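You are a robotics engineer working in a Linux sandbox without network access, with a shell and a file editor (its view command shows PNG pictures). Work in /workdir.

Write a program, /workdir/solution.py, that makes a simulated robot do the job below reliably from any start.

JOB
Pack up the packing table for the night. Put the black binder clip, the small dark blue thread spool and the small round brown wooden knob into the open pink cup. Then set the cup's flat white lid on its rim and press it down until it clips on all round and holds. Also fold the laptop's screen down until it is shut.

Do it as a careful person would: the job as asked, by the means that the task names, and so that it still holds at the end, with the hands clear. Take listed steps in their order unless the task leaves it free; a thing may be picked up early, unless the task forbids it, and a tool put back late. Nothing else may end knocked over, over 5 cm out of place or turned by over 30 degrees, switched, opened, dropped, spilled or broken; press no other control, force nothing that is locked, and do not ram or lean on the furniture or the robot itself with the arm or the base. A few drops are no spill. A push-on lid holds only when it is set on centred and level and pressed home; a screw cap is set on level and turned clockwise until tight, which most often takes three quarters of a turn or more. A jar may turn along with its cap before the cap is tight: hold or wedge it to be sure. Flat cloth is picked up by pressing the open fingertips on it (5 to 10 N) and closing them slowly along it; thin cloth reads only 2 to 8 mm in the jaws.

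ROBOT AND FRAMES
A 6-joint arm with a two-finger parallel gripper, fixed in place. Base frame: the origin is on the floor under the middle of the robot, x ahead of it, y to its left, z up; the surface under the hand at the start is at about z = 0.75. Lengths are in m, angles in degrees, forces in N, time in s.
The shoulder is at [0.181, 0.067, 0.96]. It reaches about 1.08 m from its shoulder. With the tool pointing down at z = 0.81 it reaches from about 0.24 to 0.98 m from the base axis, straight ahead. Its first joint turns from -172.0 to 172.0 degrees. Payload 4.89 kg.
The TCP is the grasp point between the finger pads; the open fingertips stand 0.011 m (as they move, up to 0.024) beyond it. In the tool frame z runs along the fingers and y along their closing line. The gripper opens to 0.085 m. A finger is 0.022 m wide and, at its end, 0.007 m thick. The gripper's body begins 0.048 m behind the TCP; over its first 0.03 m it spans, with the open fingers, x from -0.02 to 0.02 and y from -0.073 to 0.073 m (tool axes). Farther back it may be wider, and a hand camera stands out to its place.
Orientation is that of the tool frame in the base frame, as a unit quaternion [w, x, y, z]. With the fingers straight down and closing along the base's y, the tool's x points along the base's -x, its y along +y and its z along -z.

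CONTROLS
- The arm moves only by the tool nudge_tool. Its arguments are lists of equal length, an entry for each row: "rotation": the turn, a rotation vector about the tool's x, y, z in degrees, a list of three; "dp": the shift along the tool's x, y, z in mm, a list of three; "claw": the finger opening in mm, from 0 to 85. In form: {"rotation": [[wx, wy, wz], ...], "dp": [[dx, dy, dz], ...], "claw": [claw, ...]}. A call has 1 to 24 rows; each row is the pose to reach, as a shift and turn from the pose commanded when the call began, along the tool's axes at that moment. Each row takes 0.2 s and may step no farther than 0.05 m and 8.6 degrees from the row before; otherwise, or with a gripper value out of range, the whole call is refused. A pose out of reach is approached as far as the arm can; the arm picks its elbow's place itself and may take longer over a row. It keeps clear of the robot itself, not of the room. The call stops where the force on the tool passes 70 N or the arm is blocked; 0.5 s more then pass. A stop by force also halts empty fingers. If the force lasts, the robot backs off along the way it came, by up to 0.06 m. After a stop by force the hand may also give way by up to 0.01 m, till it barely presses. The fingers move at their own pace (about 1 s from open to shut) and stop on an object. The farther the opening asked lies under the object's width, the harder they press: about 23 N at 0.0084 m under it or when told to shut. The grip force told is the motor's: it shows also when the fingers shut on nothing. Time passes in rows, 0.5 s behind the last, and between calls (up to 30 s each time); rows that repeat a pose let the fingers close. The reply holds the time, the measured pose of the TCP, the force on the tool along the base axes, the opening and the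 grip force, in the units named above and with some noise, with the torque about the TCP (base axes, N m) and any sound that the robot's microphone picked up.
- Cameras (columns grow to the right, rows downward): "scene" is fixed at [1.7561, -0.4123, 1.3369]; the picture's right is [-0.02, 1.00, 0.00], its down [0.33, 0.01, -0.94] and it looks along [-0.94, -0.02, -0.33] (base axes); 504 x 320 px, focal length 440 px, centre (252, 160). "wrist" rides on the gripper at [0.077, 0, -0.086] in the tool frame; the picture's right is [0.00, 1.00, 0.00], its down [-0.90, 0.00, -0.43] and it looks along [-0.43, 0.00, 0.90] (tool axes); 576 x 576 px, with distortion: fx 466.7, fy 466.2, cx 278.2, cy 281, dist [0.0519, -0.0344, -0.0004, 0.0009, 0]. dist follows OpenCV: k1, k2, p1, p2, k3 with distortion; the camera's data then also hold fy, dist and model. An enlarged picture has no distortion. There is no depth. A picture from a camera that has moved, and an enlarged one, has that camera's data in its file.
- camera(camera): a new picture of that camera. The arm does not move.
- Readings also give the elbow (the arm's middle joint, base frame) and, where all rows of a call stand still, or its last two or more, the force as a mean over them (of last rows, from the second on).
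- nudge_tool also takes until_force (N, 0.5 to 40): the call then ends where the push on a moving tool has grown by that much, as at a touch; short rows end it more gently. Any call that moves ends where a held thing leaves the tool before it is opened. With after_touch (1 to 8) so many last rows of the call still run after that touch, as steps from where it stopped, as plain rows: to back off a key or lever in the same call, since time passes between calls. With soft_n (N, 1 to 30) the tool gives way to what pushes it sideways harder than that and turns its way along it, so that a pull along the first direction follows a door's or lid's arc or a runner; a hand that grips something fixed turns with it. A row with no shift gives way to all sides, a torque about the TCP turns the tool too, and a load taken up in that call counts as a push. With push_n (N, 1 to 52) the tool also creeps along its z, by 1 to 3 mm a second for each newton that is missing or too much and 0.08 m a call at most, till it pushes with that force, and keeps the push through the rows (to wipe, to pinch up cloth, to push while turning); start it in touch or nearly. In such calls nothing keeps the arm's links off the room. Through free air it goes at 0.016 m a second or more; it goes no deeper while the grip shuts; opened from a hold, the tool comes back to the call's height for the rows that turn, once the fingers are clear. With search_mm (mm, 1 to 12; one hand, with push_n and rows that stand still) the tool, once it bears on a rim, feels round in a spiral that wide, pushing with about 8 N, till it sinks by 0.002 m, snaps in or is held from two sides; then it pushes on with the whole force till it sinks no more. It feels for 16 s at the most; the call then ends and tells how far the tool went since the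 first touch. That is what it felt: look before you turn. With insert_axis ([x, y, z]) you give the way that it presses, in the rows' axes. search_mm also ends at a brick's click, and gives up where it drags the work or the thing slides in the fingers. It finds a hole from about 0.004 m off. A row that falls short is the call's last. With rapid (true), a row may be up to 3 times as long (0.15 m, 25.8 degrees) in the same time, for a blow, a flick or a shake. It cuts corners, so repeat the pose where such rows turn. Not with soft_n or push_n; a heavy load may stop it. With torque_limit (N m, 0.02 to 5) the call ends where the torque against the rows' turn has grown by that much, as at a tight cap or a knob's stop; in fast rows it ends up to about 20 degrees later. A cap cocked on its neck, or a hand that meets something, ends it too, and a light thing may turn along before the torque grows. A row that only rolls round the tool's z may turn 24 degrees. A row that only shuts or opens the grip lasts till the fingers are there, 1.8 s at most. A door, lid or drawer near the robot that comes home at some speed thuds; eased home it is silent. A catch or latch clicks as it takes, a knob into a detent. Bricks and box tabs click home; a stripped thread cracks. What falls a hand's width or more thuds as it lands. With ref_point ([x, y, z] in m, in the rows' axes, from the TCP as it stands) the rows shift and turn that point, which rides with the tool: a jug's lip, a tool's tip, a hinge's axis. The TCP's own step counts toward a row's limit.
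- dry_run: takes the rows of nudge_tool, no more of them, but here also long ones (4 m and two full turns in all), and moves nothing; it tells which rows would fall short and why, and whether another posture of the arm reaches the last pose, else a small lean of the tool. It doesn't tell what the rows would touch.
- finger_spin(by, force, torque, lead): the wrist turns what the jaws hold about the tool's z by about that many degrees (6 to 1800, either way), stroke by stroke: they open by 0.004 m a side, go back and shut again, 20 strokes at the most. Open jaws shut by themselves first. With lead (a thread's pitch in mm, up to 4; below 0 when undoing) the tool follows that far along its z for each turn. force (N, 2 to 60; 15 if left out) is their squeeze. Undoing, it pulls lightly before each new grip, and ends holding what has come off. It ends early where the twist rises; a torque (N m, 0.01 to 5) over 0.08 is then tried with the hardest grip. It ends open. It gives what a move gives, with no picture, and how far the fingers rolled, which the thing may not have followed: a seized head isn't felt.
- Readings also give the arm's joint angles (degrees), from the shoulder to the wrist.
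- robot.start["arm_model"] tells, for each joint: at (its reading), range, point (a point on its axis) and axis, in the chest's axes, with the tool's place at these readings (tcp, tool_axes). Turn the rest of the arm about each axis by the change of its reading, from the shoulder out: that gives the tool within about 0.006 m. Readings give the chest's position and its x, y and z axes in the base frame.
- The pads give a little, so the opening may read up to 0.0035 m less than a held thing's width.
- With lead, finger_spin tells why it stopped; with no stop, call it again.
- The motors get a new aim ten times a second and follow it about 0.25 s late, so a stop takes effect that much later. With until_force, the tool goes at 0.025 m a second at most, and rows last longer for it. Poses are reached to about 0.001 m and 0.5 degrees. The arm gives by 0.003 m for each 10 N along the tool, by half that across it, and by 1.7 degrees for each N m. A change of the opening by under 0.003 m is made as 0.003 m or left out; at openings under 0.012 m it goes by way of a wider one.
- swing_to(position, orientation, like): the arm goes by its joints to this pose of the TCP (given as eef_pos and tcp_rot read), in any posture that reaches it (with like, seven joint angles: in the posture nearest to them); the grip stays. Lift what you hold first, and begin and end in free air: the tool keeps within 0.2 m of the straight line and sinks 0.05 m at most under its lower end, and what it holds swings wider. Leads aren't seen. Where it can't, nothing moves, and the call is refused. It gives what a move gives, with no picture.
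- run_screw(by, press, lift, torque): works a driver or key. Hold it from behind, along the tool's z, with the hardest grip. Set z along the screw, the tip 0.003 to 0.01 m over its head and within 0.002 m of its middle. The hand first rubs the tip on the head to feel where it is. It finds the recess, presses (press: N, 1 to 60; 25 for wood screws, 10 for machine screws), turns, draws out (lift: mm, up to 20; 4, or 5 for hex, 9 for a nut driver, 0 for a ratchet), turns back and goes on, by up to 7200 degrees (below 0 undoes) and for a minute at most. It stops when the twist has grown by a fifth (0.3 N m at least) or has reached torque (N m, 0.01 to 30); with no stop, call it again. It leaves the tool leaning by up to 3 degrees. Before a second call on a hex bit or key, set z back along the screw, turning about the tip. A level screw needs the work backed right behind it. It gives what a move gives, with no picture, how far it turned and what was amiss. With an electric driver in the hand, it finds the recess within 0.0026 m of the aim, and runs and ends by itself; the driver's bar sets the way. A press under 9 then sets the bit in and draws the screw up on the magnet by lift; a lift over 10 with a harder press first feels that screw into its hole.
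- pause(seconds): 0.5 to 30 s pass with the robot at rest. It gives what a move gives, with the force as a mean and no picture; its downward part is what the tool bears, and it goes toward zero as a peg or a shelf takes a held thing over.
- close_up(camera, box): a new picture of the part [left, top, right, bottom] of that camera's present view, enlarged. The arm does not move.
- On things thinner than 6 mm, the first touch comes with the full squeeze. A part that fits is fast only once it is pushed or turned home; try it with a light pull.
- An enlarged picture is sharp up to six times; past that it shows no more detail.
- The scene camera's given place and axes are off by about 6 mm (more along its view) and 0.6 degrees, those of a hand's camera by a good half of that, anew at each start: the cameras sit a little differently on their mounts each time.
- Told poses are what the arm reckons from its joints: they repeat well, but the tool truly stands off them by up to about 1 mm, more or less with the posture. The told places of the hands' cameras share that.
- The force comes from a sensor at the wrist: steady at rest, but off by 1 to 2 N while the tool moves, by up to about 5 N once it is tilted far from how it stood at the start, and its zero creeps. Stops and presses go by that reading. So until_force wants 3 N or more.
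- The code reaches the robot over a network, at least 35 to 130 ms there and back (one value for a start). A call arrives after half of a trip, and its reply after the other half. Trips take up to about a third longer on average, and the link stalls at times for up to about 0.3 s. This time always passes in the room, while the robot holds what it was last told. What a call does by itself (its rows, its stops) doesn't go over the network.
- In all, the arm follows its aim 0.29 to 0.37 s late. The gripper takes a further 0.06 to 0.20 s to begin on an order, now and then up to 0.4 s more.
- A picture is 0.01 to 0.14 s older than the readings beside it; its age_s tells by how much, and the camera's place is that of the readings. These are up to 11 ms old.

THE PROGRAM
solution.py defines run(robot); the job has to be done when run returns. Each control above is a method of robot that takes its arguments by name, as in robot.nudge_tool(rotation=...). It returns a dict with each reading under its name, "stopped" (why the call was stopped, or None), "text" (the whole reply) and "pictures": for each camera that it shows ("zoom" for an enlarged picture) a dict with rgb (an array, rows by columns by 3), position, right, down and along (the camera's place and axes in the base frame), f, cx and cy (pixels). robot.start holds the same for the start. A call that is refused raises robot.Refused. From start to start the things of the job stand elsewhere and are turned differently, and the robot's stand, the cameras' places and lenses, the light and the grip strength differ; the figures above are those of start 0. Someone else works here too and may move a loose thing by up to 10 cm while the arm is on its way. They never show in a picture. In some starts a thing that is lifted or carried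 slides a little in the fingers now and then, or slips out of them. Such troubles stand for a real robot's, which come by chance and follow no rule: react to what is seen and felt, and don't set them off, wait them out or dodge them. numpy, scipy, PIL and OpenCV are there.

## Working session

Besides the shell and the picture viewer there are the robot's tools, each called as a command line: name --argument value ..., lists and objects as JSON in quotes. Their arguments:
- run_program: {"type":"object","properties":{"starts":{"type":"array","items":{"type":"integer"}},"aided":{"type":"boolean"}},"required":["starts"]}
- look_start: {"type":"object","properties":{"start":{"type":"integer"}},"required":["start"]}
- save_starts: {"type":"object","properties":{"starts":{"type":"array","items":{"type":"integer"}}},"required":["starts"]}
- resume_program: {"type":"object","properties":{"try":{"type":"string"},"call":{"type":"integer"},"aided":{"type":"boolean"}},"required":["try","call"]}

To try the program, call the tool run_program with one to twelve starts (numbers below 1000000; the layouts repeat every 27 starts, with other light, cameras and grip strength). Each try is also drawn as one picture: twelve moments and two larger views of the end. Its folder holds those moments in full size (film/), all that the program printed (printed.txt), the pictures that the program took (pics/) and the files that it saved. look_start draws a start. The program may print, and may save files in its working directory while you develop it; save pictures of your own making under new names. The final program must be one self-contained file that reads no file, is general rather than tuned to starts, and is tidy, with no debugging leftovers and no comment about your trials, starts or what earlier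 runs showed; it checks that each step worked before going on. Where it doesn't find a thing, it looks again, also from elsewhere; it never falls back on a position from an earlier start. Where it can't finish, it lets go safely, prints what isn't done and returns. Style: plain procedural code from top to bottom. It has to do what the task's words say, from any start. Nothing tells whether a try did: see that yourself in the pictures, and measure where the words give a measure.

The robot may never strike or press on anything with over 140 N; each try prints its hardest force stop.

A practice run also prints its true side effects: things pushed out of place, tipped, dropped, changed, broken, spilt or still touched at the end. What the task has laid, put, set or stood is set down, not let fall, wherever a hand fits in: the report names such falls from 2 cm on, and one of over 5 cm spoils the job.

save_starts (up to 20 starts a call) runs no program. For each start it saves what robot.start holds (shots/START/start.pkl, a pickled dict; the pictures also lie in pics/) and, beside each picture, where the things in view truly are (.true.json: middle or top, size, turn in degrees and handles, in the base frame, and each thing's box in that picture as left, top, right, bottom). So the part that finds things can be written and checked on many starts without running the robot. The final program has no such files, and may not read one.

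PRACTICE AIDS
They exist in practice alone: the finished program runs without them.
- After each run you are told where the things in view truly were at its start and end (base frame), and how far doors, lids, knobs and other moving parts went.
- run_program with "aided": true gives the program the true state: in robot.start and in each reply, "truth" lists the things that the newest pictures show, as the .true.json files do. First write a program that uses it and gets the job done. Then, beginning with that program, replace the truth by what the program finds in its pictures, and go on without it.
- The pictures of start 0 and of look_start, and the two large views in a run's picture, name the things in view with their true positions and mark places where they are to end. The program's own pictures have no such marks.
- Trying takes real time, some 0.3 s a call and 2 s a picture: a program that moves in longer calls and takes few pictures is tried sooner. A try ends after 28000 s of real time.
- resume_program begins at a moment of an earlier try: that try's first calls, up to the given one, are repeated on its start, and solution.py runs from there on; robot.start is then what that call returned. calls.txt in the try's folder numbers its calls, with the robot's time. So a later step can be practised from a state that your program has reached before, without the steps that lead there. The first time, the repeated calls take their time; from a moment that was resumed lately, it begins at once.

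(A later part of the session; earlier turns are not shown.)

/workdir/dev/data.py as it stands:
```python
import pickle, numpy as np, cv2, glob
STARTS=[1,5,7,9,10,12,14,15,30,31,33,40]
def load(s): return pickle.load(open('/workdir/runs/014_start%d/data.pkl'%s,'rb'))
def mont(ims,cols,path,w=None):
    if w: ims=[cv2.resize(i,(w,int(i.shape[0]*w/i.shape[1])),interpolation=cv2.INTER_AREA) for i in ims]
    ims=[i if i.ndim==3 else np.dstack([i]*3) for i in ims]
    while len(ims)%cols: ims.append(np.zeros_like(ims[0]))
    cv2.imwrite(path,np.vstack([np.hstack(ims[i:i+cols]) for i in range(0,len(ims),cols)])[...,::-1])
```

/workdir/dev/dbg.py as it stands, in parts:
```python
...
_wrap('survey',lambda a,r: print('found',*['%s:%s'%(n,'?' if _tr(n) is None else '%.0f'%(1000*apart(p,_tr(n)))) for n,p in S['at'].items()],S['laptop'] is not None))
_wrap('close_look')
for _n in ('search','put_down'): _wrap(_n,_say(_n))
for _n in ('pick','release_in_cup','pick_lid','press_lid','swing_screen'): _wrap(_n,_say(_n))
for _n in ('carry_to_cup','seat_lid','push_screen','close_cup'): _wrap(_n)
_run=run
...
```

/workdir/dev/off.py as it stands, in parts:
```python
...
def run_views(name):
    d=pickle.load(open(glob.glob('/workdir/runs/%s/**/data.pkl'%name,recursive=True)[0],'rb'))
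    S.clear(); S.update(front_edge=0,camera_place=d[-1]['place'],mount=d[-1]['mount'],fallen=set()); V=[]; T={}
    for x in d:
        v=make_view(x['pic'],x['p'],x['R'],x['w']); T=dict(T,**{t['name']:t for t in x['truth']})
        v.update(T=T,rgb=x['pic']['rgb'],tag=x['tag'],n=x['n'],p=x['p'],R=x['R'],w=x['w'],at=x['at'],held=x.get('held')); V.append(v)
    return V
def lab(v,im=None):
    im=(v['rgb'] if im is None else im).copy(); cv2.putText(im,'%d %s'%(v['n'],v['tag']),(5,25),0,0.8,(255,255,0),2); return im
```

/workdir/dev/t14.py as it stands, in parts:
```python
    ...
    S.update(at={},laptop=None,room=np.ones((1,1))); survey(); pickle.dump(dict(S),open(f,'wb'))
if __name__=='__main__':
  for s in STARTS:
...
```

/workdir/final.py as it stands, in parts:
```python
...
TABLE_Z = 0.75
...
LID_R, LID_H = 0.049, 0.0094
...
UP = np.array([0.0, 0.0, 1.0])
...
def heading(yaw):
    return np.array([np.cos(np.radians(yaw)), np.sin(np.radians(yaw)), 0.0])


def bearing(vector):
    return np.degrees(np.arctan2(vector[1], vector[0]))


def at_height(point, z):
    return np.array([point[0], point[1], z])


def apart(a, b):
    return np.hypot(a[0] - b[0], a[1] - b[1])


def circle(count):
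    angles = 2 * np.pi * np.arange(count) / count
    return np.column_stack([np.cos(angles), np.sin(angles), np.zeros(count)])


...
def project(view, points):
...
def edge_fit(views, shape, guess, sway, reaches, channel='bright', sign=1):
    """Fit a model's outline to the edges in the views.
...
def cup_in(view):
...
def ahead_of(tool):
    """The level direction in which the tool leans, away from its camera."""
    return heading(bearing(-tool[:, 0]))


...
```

View /workdir/m.png

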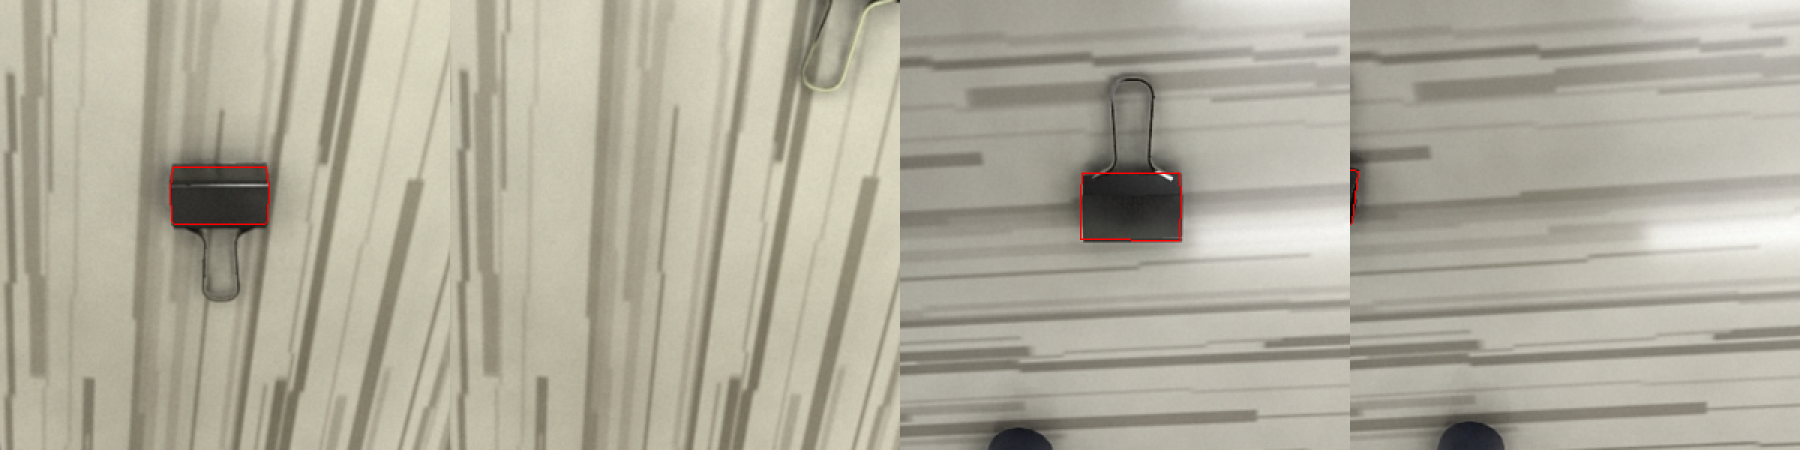

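```bash
cd /workdir && cat > dev/t13.py <<'E'
from off import *
ims=[]
for r in ('016_start0','016_start1','016_start4','016_start12'):
  V=run_views(r); print(r)
  L=[v for v in V if v['tag'] in ('pick_lid','seat_lid','close_cup')]
  for v in L:
    t=v['T']['lid']; c=np.array(t['centre']); cup=np.array(v['T']['dessert cup']['centre'])
    a=ahead_of(v['R']); B=np.array([a,np.cross(UP,a),UP])
    print('  ',v['n'],v['tag'],'inhand',1000*B@(c-v['p']),'tilt',t['tilt'],t['yaw'],'lid-cup',1000*B@(c-cup),'cup err',1000*B@(v['at']['cup']-cup),v['w'])
  ims+=([lab(v) for v in L[-6:]]+[np.zeros((576,576,3),np.uint8)]*6)[:6]
mont(ims,6,'/workdir/m.png',330)
E
python dev/t13.py
```

```text
016_start0
   105 pick_lid inhand [34.45 -0.14 -9.6 ] tilt 0 180.0 lid-cup [-186.15   14.11  -30.  ] cup err [ -0.49   0.48 -35.  ] 0.0853
   109 seat_lid inhand [ 35.47  -0.41 -10.3 ] tilt 0 175.0 lid-cup [-125.77   -1.38   50.  ] cup err [ -0.53   0.44 -35.  ] 0.0853
   115 seat_lid inhand [34.99 -0.05 -9.5 ] tilt 1 175.0 lid-cup [-1.28  1.83 43.  ] cup err [ -0.53   0.44 -35.  ] 0.0853
   118 seat_lid inhand [35.7  -0.12 -9.  ] tilt 3 175.0 lid-cup [ 0.  0. 36.] cup err [ -0.53   0.43 -35.  ] 0.0848
   124 close_cup inhand [ 35.21   0.19 -63.7 ] tilt 0 175.0 lid-cup [ 0.  0. 34.] cup err [ -0.53   0.43 -35.  ] 0.0853
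   138 close_cup inhand [ 35.89  -1.14 -64.3 ] tilt 0 175.0 lid-cup [ 0.  0. 33.] cup err [ -0.53   0.44 -35.  ] 0.0853
016_start1
   105 pick_lid inhand [35.28 -0.22 -9.  ] tilt 0 -180.0 lid-cup [-116.68  -51.7   -30.  ] cup err [  1.22   0.99 -35.  ] 0.0848
   109 seat_lid inhand [ 35.57  -0.36 -10.  ] tilt 0 177.0 lid-cup [-110.61  -55.42   50.  ] cup err [  1.16   1.06 -35.  ] 0.0848
   115 seat_lid inhand [35.67  0.4  -9.5 ] tilt 0 177.0 lid-cup [ 1.88  1.21 42.  ] cup err [  1.16   1.06 -35.  ] 0.0848
   118 seat_lid inhand [35.94  0.47 -9.4 ] tilt 0 177.0 lid-cup [ 1.88  1.21 39.  ] cup err [  1.16   1.06 -35.  ] 0.0848
   124 close_cup inhand [ 36.91  -0.45 -60.7 ] tilt 5 177.0 lid-cup [ 2.74  0.7  37.  ] cup err [  1.16   1.06 -35.  ] 0.0852
   145 close_cup inhand [ 36.02  -0.39 -61.3 ] tilt 5 178.0 lid-cup [ 1.88  1.21 37.  ] cup err [  1.16   1.06 -35.  ] 0.0852
016_start4
   100 pick_lid inhand [ 35.69  -0.02 -10.5 ] tilt 0 180.0 lid-cup [-161.44  -54.56  -30.  ] cup err [  0.1   -0.02 -35.  ] 0.0849
   119 pick_lid inhand [36.47  0.07 -9.5 ] tilt 0 -180.0 lid-cup [-158.67  -54.01  -30.  ] cup err [  0.09  -0.2  -35.  ] 0.0849
   123 seat_lid inhand [36.03 -0.22 -9.5 ] tilt 0 177.0 lid-cup [-115.88  -46.36   50.  ] cup err [  0.1   -0.19 -35.  ] 0.0849
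   129 seat_lid inhand [36.05  0.   -9.8 ] tilt 0 177.0 lid-cup [ 1.37  0.35 43.  ] cup err [  0.1   -0.19 -35.  ] 0.0849
   132 seat_lid inhand [35.72  0.43 -9.3 ] tilt 0 177.0 lid-cup [ 0.51  0.86 39.  ] cup err [  0.1   -0.19 -35.  ] 0.0849
   138 close_cup inhand [ 37.18   0.15 -61.  ] tilt 4 177.0 lid-cup [ 1.37  0.35 37.  ] cup err [  0.1   -0.19 -35.  ] 0.0851
   151 close_cup inhand [ 35.79   0.07 -65.  ] tilt 0 177.0 lid-cup [ 0.  0. 33.] cup err [  0.1   -0.19 -35.  ] 0.0849
016_start12
   105 pick_lid inhand [35.38 -0.41 -9.  ] tilt 0 -180.0 lid-cup [-156.92    5.25  -30.  ] cup err [  0.04  -0.11 -35.  ] 0.0848
   113 close_cup inhand [ -56.46   38.39 -127.7 ] tilt 0 -177.0 lid-cup [-91.51  37.88 -30.  ] cup err [  0.02  -0.11 -35.  ] 0.0852
   134 close_cup inhand [ -56.28   37.47 -128.2 ] tilt 0 -177.0 lid-cup [-91.52  37.88 -30.  ] cup err [  0.02  -0.11 -35.  ] 0.0852
```

View /workdir/m.png

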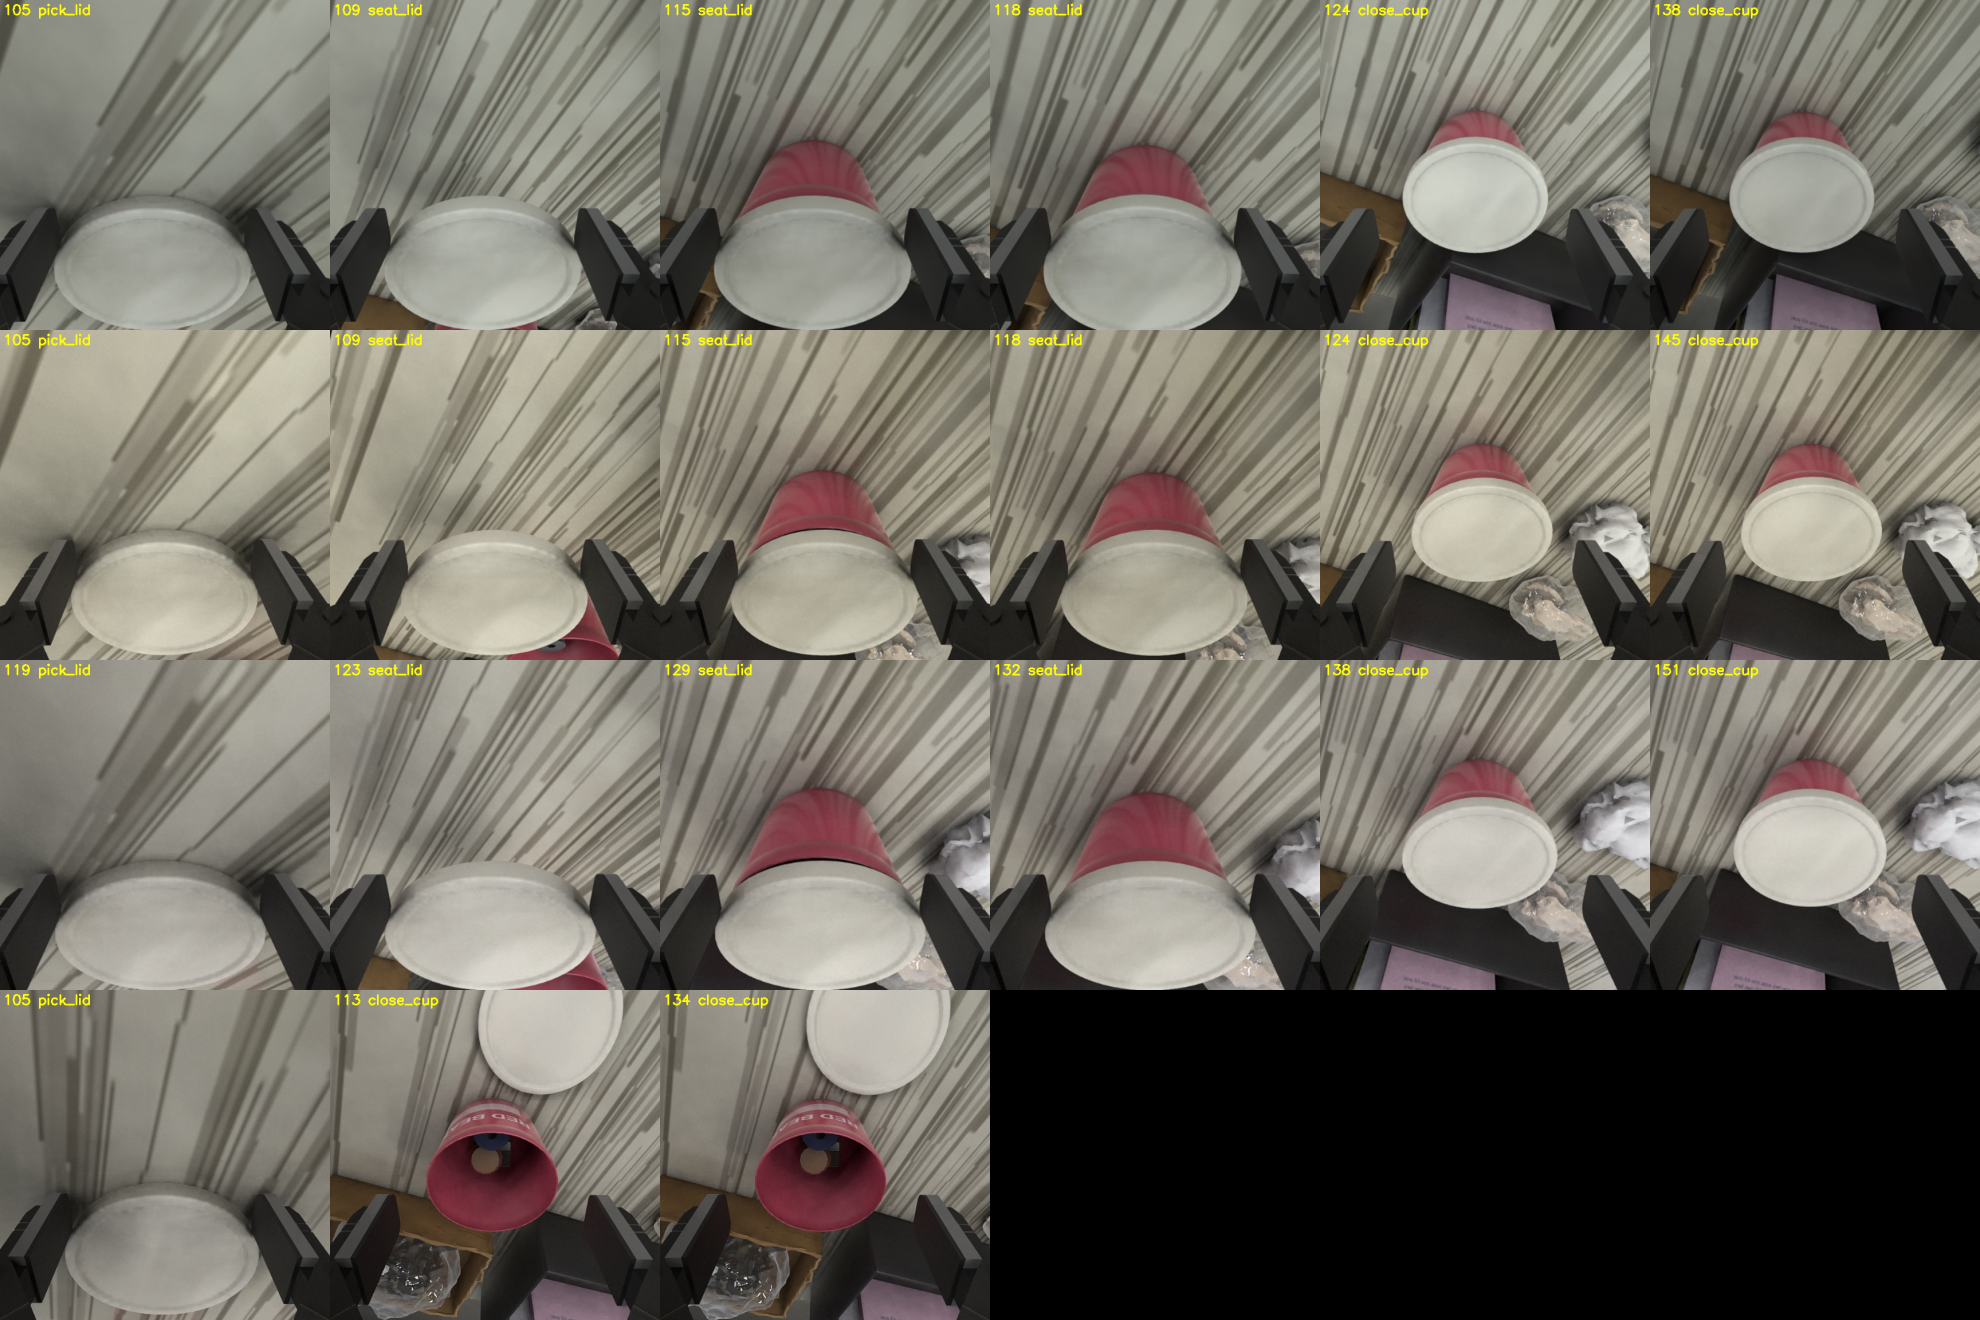

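```bash
cd /workdir && cat > dev/t17.py <<'E'
from off import *
def wall_shape(view, v):
    centre=at_height(v,TABLE_Z); rf,rt=(v[2],v[3]) if len(v)>2 else (0.032,0.0405)
    slope=(rt-rf)/0.05; eye=view['eye']-centre
    half=np.degrees(np.arccos(np.clip((rf+slope*eye[2])/np.hypot(*eye[:2]),-1,0.99)))
    b=bearing(eye)
    marks=[(b-half,z) for z in np.linspace(0.05,0.004,12)]+[(a,0) for a in np.linspace(b-half,b+half,24)]+[(b+half,z) for z in np.linspace(0.004,0.05,12)]
    ways=np.array([heading(a) for a,z in marks]); z=np.array([z for a,z in marks])[:,None]
    points=centre+ways*(rf+slope*z)+z*UP
    return points, points+0.002*ways
for r in ('016_start0','016_start1','016_start4','016_start12'):
  V=run_views(r)
  for v in V[8:]:
    c=cup_in(v)
    if c and v['tag'] in('close_look','close_cup','carry_to_cup') and apart(v['p'],c[0][1])<0.06:
        c=c[0][1]; tr=np.array(v['T']['dessert cup']['centre'])
        a=ahead_of(v['R']); B=np.array([a,np.cross(UP,a)])
        f,sh=edge_fit([v],wall_shape,np.r_[c[:2],0.032,0.0405],np.array([1e-5,1e-5,.01,.01]),(8,4,2),'red')
        g,sh2=edge_fit([v],wall_shape,c[:2],np.array([.02,.02]),(8,4,2),'red')
        print(r,v['n'],v['tag'],'h %.2f'%(v['eye'][2]),1000*f[2:],'%.2f'%sh,'wall-rim',1000*B[:,:2]@(g-c[:2]),'%.2f'%sh2,'rim-true',1000*B[:,:2]@(c-tr)[:2])
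E
python dev/t17.py; python - <<'E'
import sys; sys.path.insert(0,'/workdir/dev')
from off import *
V=run_views('016_start12'); a=[v for v in V if v['n']==113][0]['rgb'][150:440,130:420]
V=run_views('016_start4'); b=[v for v in V if v['n']==151][0]['rgb'][150:440,150:440]; c=[v for v in V if v['n']==138][0]['rgb'][150:440,150:440]
mont([cv2.resize(x,None,fx=2,fy=2,interpolation=cv2.INTER_CUBIC) for x in (a,b,c)],3,'/workdir/m.png')
E
```

```text
016_start0 35 carry_to_cup h 0.94 [31.76 38.94] 0.13 wall-rim [0.39 0.2 ] 0.15 rim-true [-0.2   0.62]
016_start0 43 close_look h 1.00 [28.75 38.94] 0.17 wall-rim [2.71 0.15] 0.10 rim-true [-0.34  0.46]
016_start0 60 carry_to_cup h 0.94 [31.38 38.75] 0.12 wall-rim [1.74 0.54] 0.12 rim-true [-0.25  0.77]
016_start0 68 close_look h 1.00 [28.89 38.94] 0.17 wall-rim [2.14 0.3 ] 0.13 rim-true [-0.2   0.63]
016_start0 84 carry_to_cup h 0.94 [31.89 38.85] 0.13 wall-rim [ 2.29 -0.5 ] 0.12 rim-true [-0.46  0.76]
016_start0 92 close_look h 1.00 [28.89 38.96] 0.18 wall-rim [2.54 0.17] 0.13 rim-true [-0.31  0.32]
016_start0 95 close_look h 0.96 [31.99 39.01] 0.13 wall-rim [ 3.   -2.37] 0.12 rim-true [-0.53  0.44]
016_start1 46 carry_to_cup h 0.95 [30.35 38.8 ] 0.15 wall-rim [1.32 1.15] 0.22 rim-true [0.64 0.88]
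016_start1 54 close_look h 1.02 [28.46 38.99] 0.23 wall-rim [ 2.53 -0.38] 0.13 rim-true [0.76 1.04]
016_start1 64 carry_to_cup h 0.95 [30.49 38.58] 0.12 wall-rim [ 1.03 -1.78] 0.17 rim-true [0.45 0.81]
016_start1 72 close_look h 1.02 [28.27 38.94] 0.22 wall-rim [ 2.3  -0.21] 0.18 rim-true [0.77 0.86]
016_start1 82 carry_to_cup h 0.95 [31.92 37.94] 0.13 wall-rim [-0.17  2.17] 0.13 rim-true [0.51 0.66]
016_start1 90 close_look h 1.02 [28.11 39.15] 0.23 wall-rim [2.44 1.04] 0.20 rim-true [0.82 0.84]
016_start1 93 close_look h 0.96 [31.53 39.16] 0.22 wall-rim [4.24 1.58] 0.15 rim-true [1.16 1.06]
016_start4 35 carry_to_cup h 0.92 [30.81 39.48] 0.12 wall-rim [1.69 0.38] 0.13 rim-true [-0.05 -0.11]
016_start4 43 close_look h 0.99 [28.36 38.82] 0.15 wall-rim [ 1.31 -1.11] 0.08 rim-true [-0.01 -0.12]
016_start4 53 carry_to_cup h 0.92 [31.57 39.7 ] 0.15 wall-rim [ 0.12 -0.73] 0.17 rim-true [-0.16 -0.15]
016_start4 61 close_look h 0.99 [28.37 38.7 ] 0.13 wall-rim [ 1.56 -1.33] 0.08 rim-true [ 0.01 -0.33]
016_start4 77 carry_to_cup h 0.92 [31.38 39.59] 0.15 wall-rim [1.06 0.72] 0.15 rim-true [ 0.38 -0.29]
016_start4 85 close_look h 0.99 [27.96 38.62] 0.13 wall-rim [ 1.69 -0.76] 0.10 rim-true [ 0.12 -0.23]
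016_start4 88 close_look h 0.94 [33.05 45.05] 0.20 wall-rim [-0.39 -0.07] 0.15 rim-true [ 0.1  -0.01]
016_start4 107 close_look h 0.94 [31.2  38.44] 0.20 wall-rim [1.19 2.03] 0.27 rim-true [ 0.1  -0.19]
016_start12 46 carry_to_cup h 0.94 [30.22 43.03] 0.18 wall-rim [ 1.17 -1.32] 0.22 rim-true [0.47 0.24]
016_start12 54 close_look h 1.01 [32.18 39.89] 0.37 wall-rim [0.08 1.4 ] 0.37 rim-true [ 0.46 -0.22]
016_start12 66 carry_to_cup h 0.94 [31.78 45.32] 0.13 wall-rim [ 1.07 -1.45] 0.15 rim-true [0.51 0.34]
016_start12 74 close_look h 1.01 [32.06 39.87] 0.35 wall-rim [0.09 1.36] 0.37 rim-true [0.27 0.04]
016_start12 84 carry_to_cup h 0.94 [30.08 38.6 ] 0.17 wall-rim [ 1.12 -1.5 ] 0.18 rim-true [0.39 0.05]
016_start12 92 close_look h 1.01 [32.29 38.69] 0.33 wall-rim [ 0.2  -3.05] 0.32 rim-true [0.41 0.27]
016_start12 95 close_look h 0.96 [31.33 38.92] 0.17 wall-rim [ 3.81 -1.42] 0.22 rim-true [ 0.02 -0.11]
016_start12 113 close_cup h 0.96 [31.14 38.96] 0.18 wall-rim [ 4.02 -1.47] 0.27 rim-true [0.36 0.15]
016_start12 134 close_cup h 0.96 [30.33 38.51] 0.12 wall-rim [ 4.18 -1.96] 0.22 rim-true [0.12 0.11]
```

View /workdir/m.png

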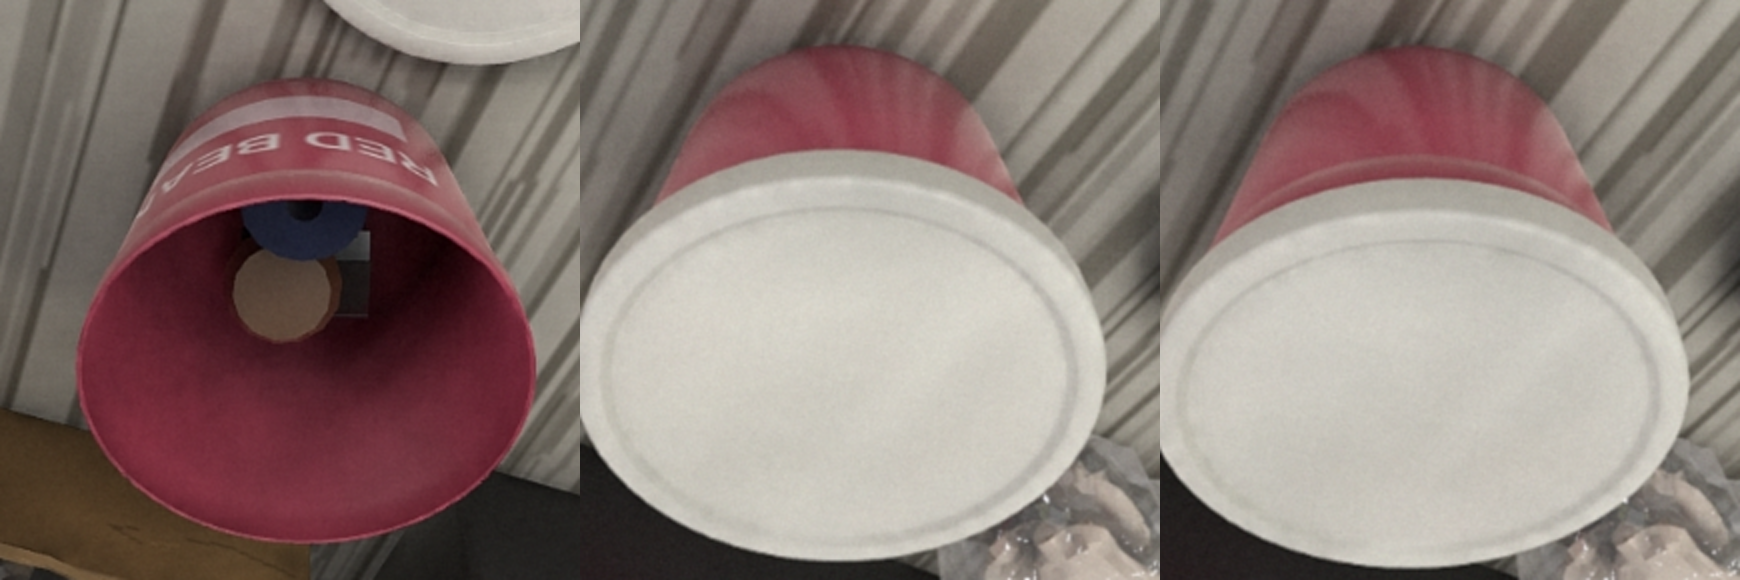

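```bash
cd /workdir && cat > dev/t18.py <<'E'
from off import *
P=[0.0487,0.0478,0.008]
def lid_shape(view, v):
    rb,rt,zt=v[5:8] if len(v)>5 else P
    turn=Rotation.from_rotvec([v[3],v[4],0]); ring=turn.apply(circle(120)); normal=turn.apply(UP)
    wall=(ring@(view['eye']-v[:3])>LID_R)[:,None]
    points=v[:3]+np.where(wall,rb*ring,rt*ring+zt*normal)
    return points, points+0.002*ring
if __name__=='__main__':
 ims=[]
 for r in ('016_start0','016_start1','016_start4','016_start12'):
  V=run_views(r)
  for v in V[8:]:
    if v['tag'] in('close_cup','seat_lid'):
        t=v['T']['lid']; c=np.array(t['centre'])-0.0047*UP
        if c[2]<0.8: continue
        a=ahead_of(v['R']); B=np.array([a,np.cross(UP,a),UP])
        g,sh=edge_fit([v],lid_shape,np.r_[c,0,0],np.array([.02,.02,.02,.3,.3]),(10,5,2))
        n=Rotation.from_rotvec([g[3],g[4],0]).apply(UP)
        print(r,v['n'],v['tag'],'err',1000*B@(g[:3]-c),'z %.4f'%g[2],'tilt',np.degrees(B@n)[:2],t['tilt'],'%.2f'%sh,end=' ')
        if v['tag']=='close_cup' and t['tilt']==0:
            c=np.r_[v['at']['cup'][:2],0.8133 if v['n']>130 else 0.815]
            g,sh=edge_fit([v],lid_shape,np.r_[c,0,0,P],np.array([1e-5]*5+[.01]*3),(5,2)); print(1000*g[5:],sh,end='')
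        print()
        im=lab(v)
        for p in project(v,lid_shape(v,g)[0]): cv2.circle(im,tuple(p.round().astype(int).tolist()),1,(255,0,0),-1)
        ims.append(im[200:])
 mont(ims[:12],4,'/workdir/m.png',480)
E
python dev/t18.py
```

```text
016_start0 109 seat_lid err [0.84 1.53 0.3 ] z 0.8306 tilt [-0.71 -1.14] 0 0.38 
016_start0 115 seat_lid err [ 3.35 -0.09 -4.53] z 0.8188 tilt [1.08 0.93] 1 0.45 
016_start0 118 seat_lid err [ 3.05  0.02 -4.53] z 0.8118 tilt [-1.02  0.94] 3 0.53 
016_start0 124 close_cup err [0.51 0.61 0.77] z 0.8151 tilt [-0.04 -0.04] 0 0.93 [47.87 47.69  8.82] 0.9833333333333333
016_start0 138 close_cup err [0.38 0.49 0.55] z 0.8139 tilt [-0.01 -0.  ] 0 0.92 [47.69 47.63  9.34] 0.975
016_start1 109 seat_lid err [1.61 1.39 1.36] z 0.8317 tilt [ 0.03 -0.27] 0 0.47 
016_start1 115 seat_lid err [2.26 0.68 0.31] z 0.8226 tilt [-0.52 -0.44] 0 0.67 
016_start1 118 seat_lid err [2.05 0.56 0.23] z 0.8195 tilt [-0.7 -0.2] 0 0.67 
016_start1 124 close_cup err [0.16 0.86 1.36] z 0.8187 tilt [4.68 1.59] 5 0.90 
016_start1 145 close_cup err [0.9  0.36 1.19] z 0.8185 tilt [4.46 1.76] 5 0.88 
016_start4 123 seat_lid err [ 1.15 -0.14 -0.72] z 0.8296 tilt [0.14 0.84] 0 0.28 
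016_start4 129 seat_lid err [ 2.18  0.64 -0.36] z 0.8229 tilt [-1.65 -0.91] 0 0.53 
016_start4 132 seat_lid err [ 2.26 -0.22 -1.11] z 0.8182 tilt [-0.62 -0.  ] 0 0.62 
016_start4 138 close_cup err [ 0.7  -0.1  -0.39] z 0.8169 tilt [3.65 1.24] 4 0.92 
016_start4 151 close_cup err [1.11 0.05 0.12] z 0.8134 tilt [-0.08  0.15] 0 0.96 [47.92 47.63  8.84] 0.975
```

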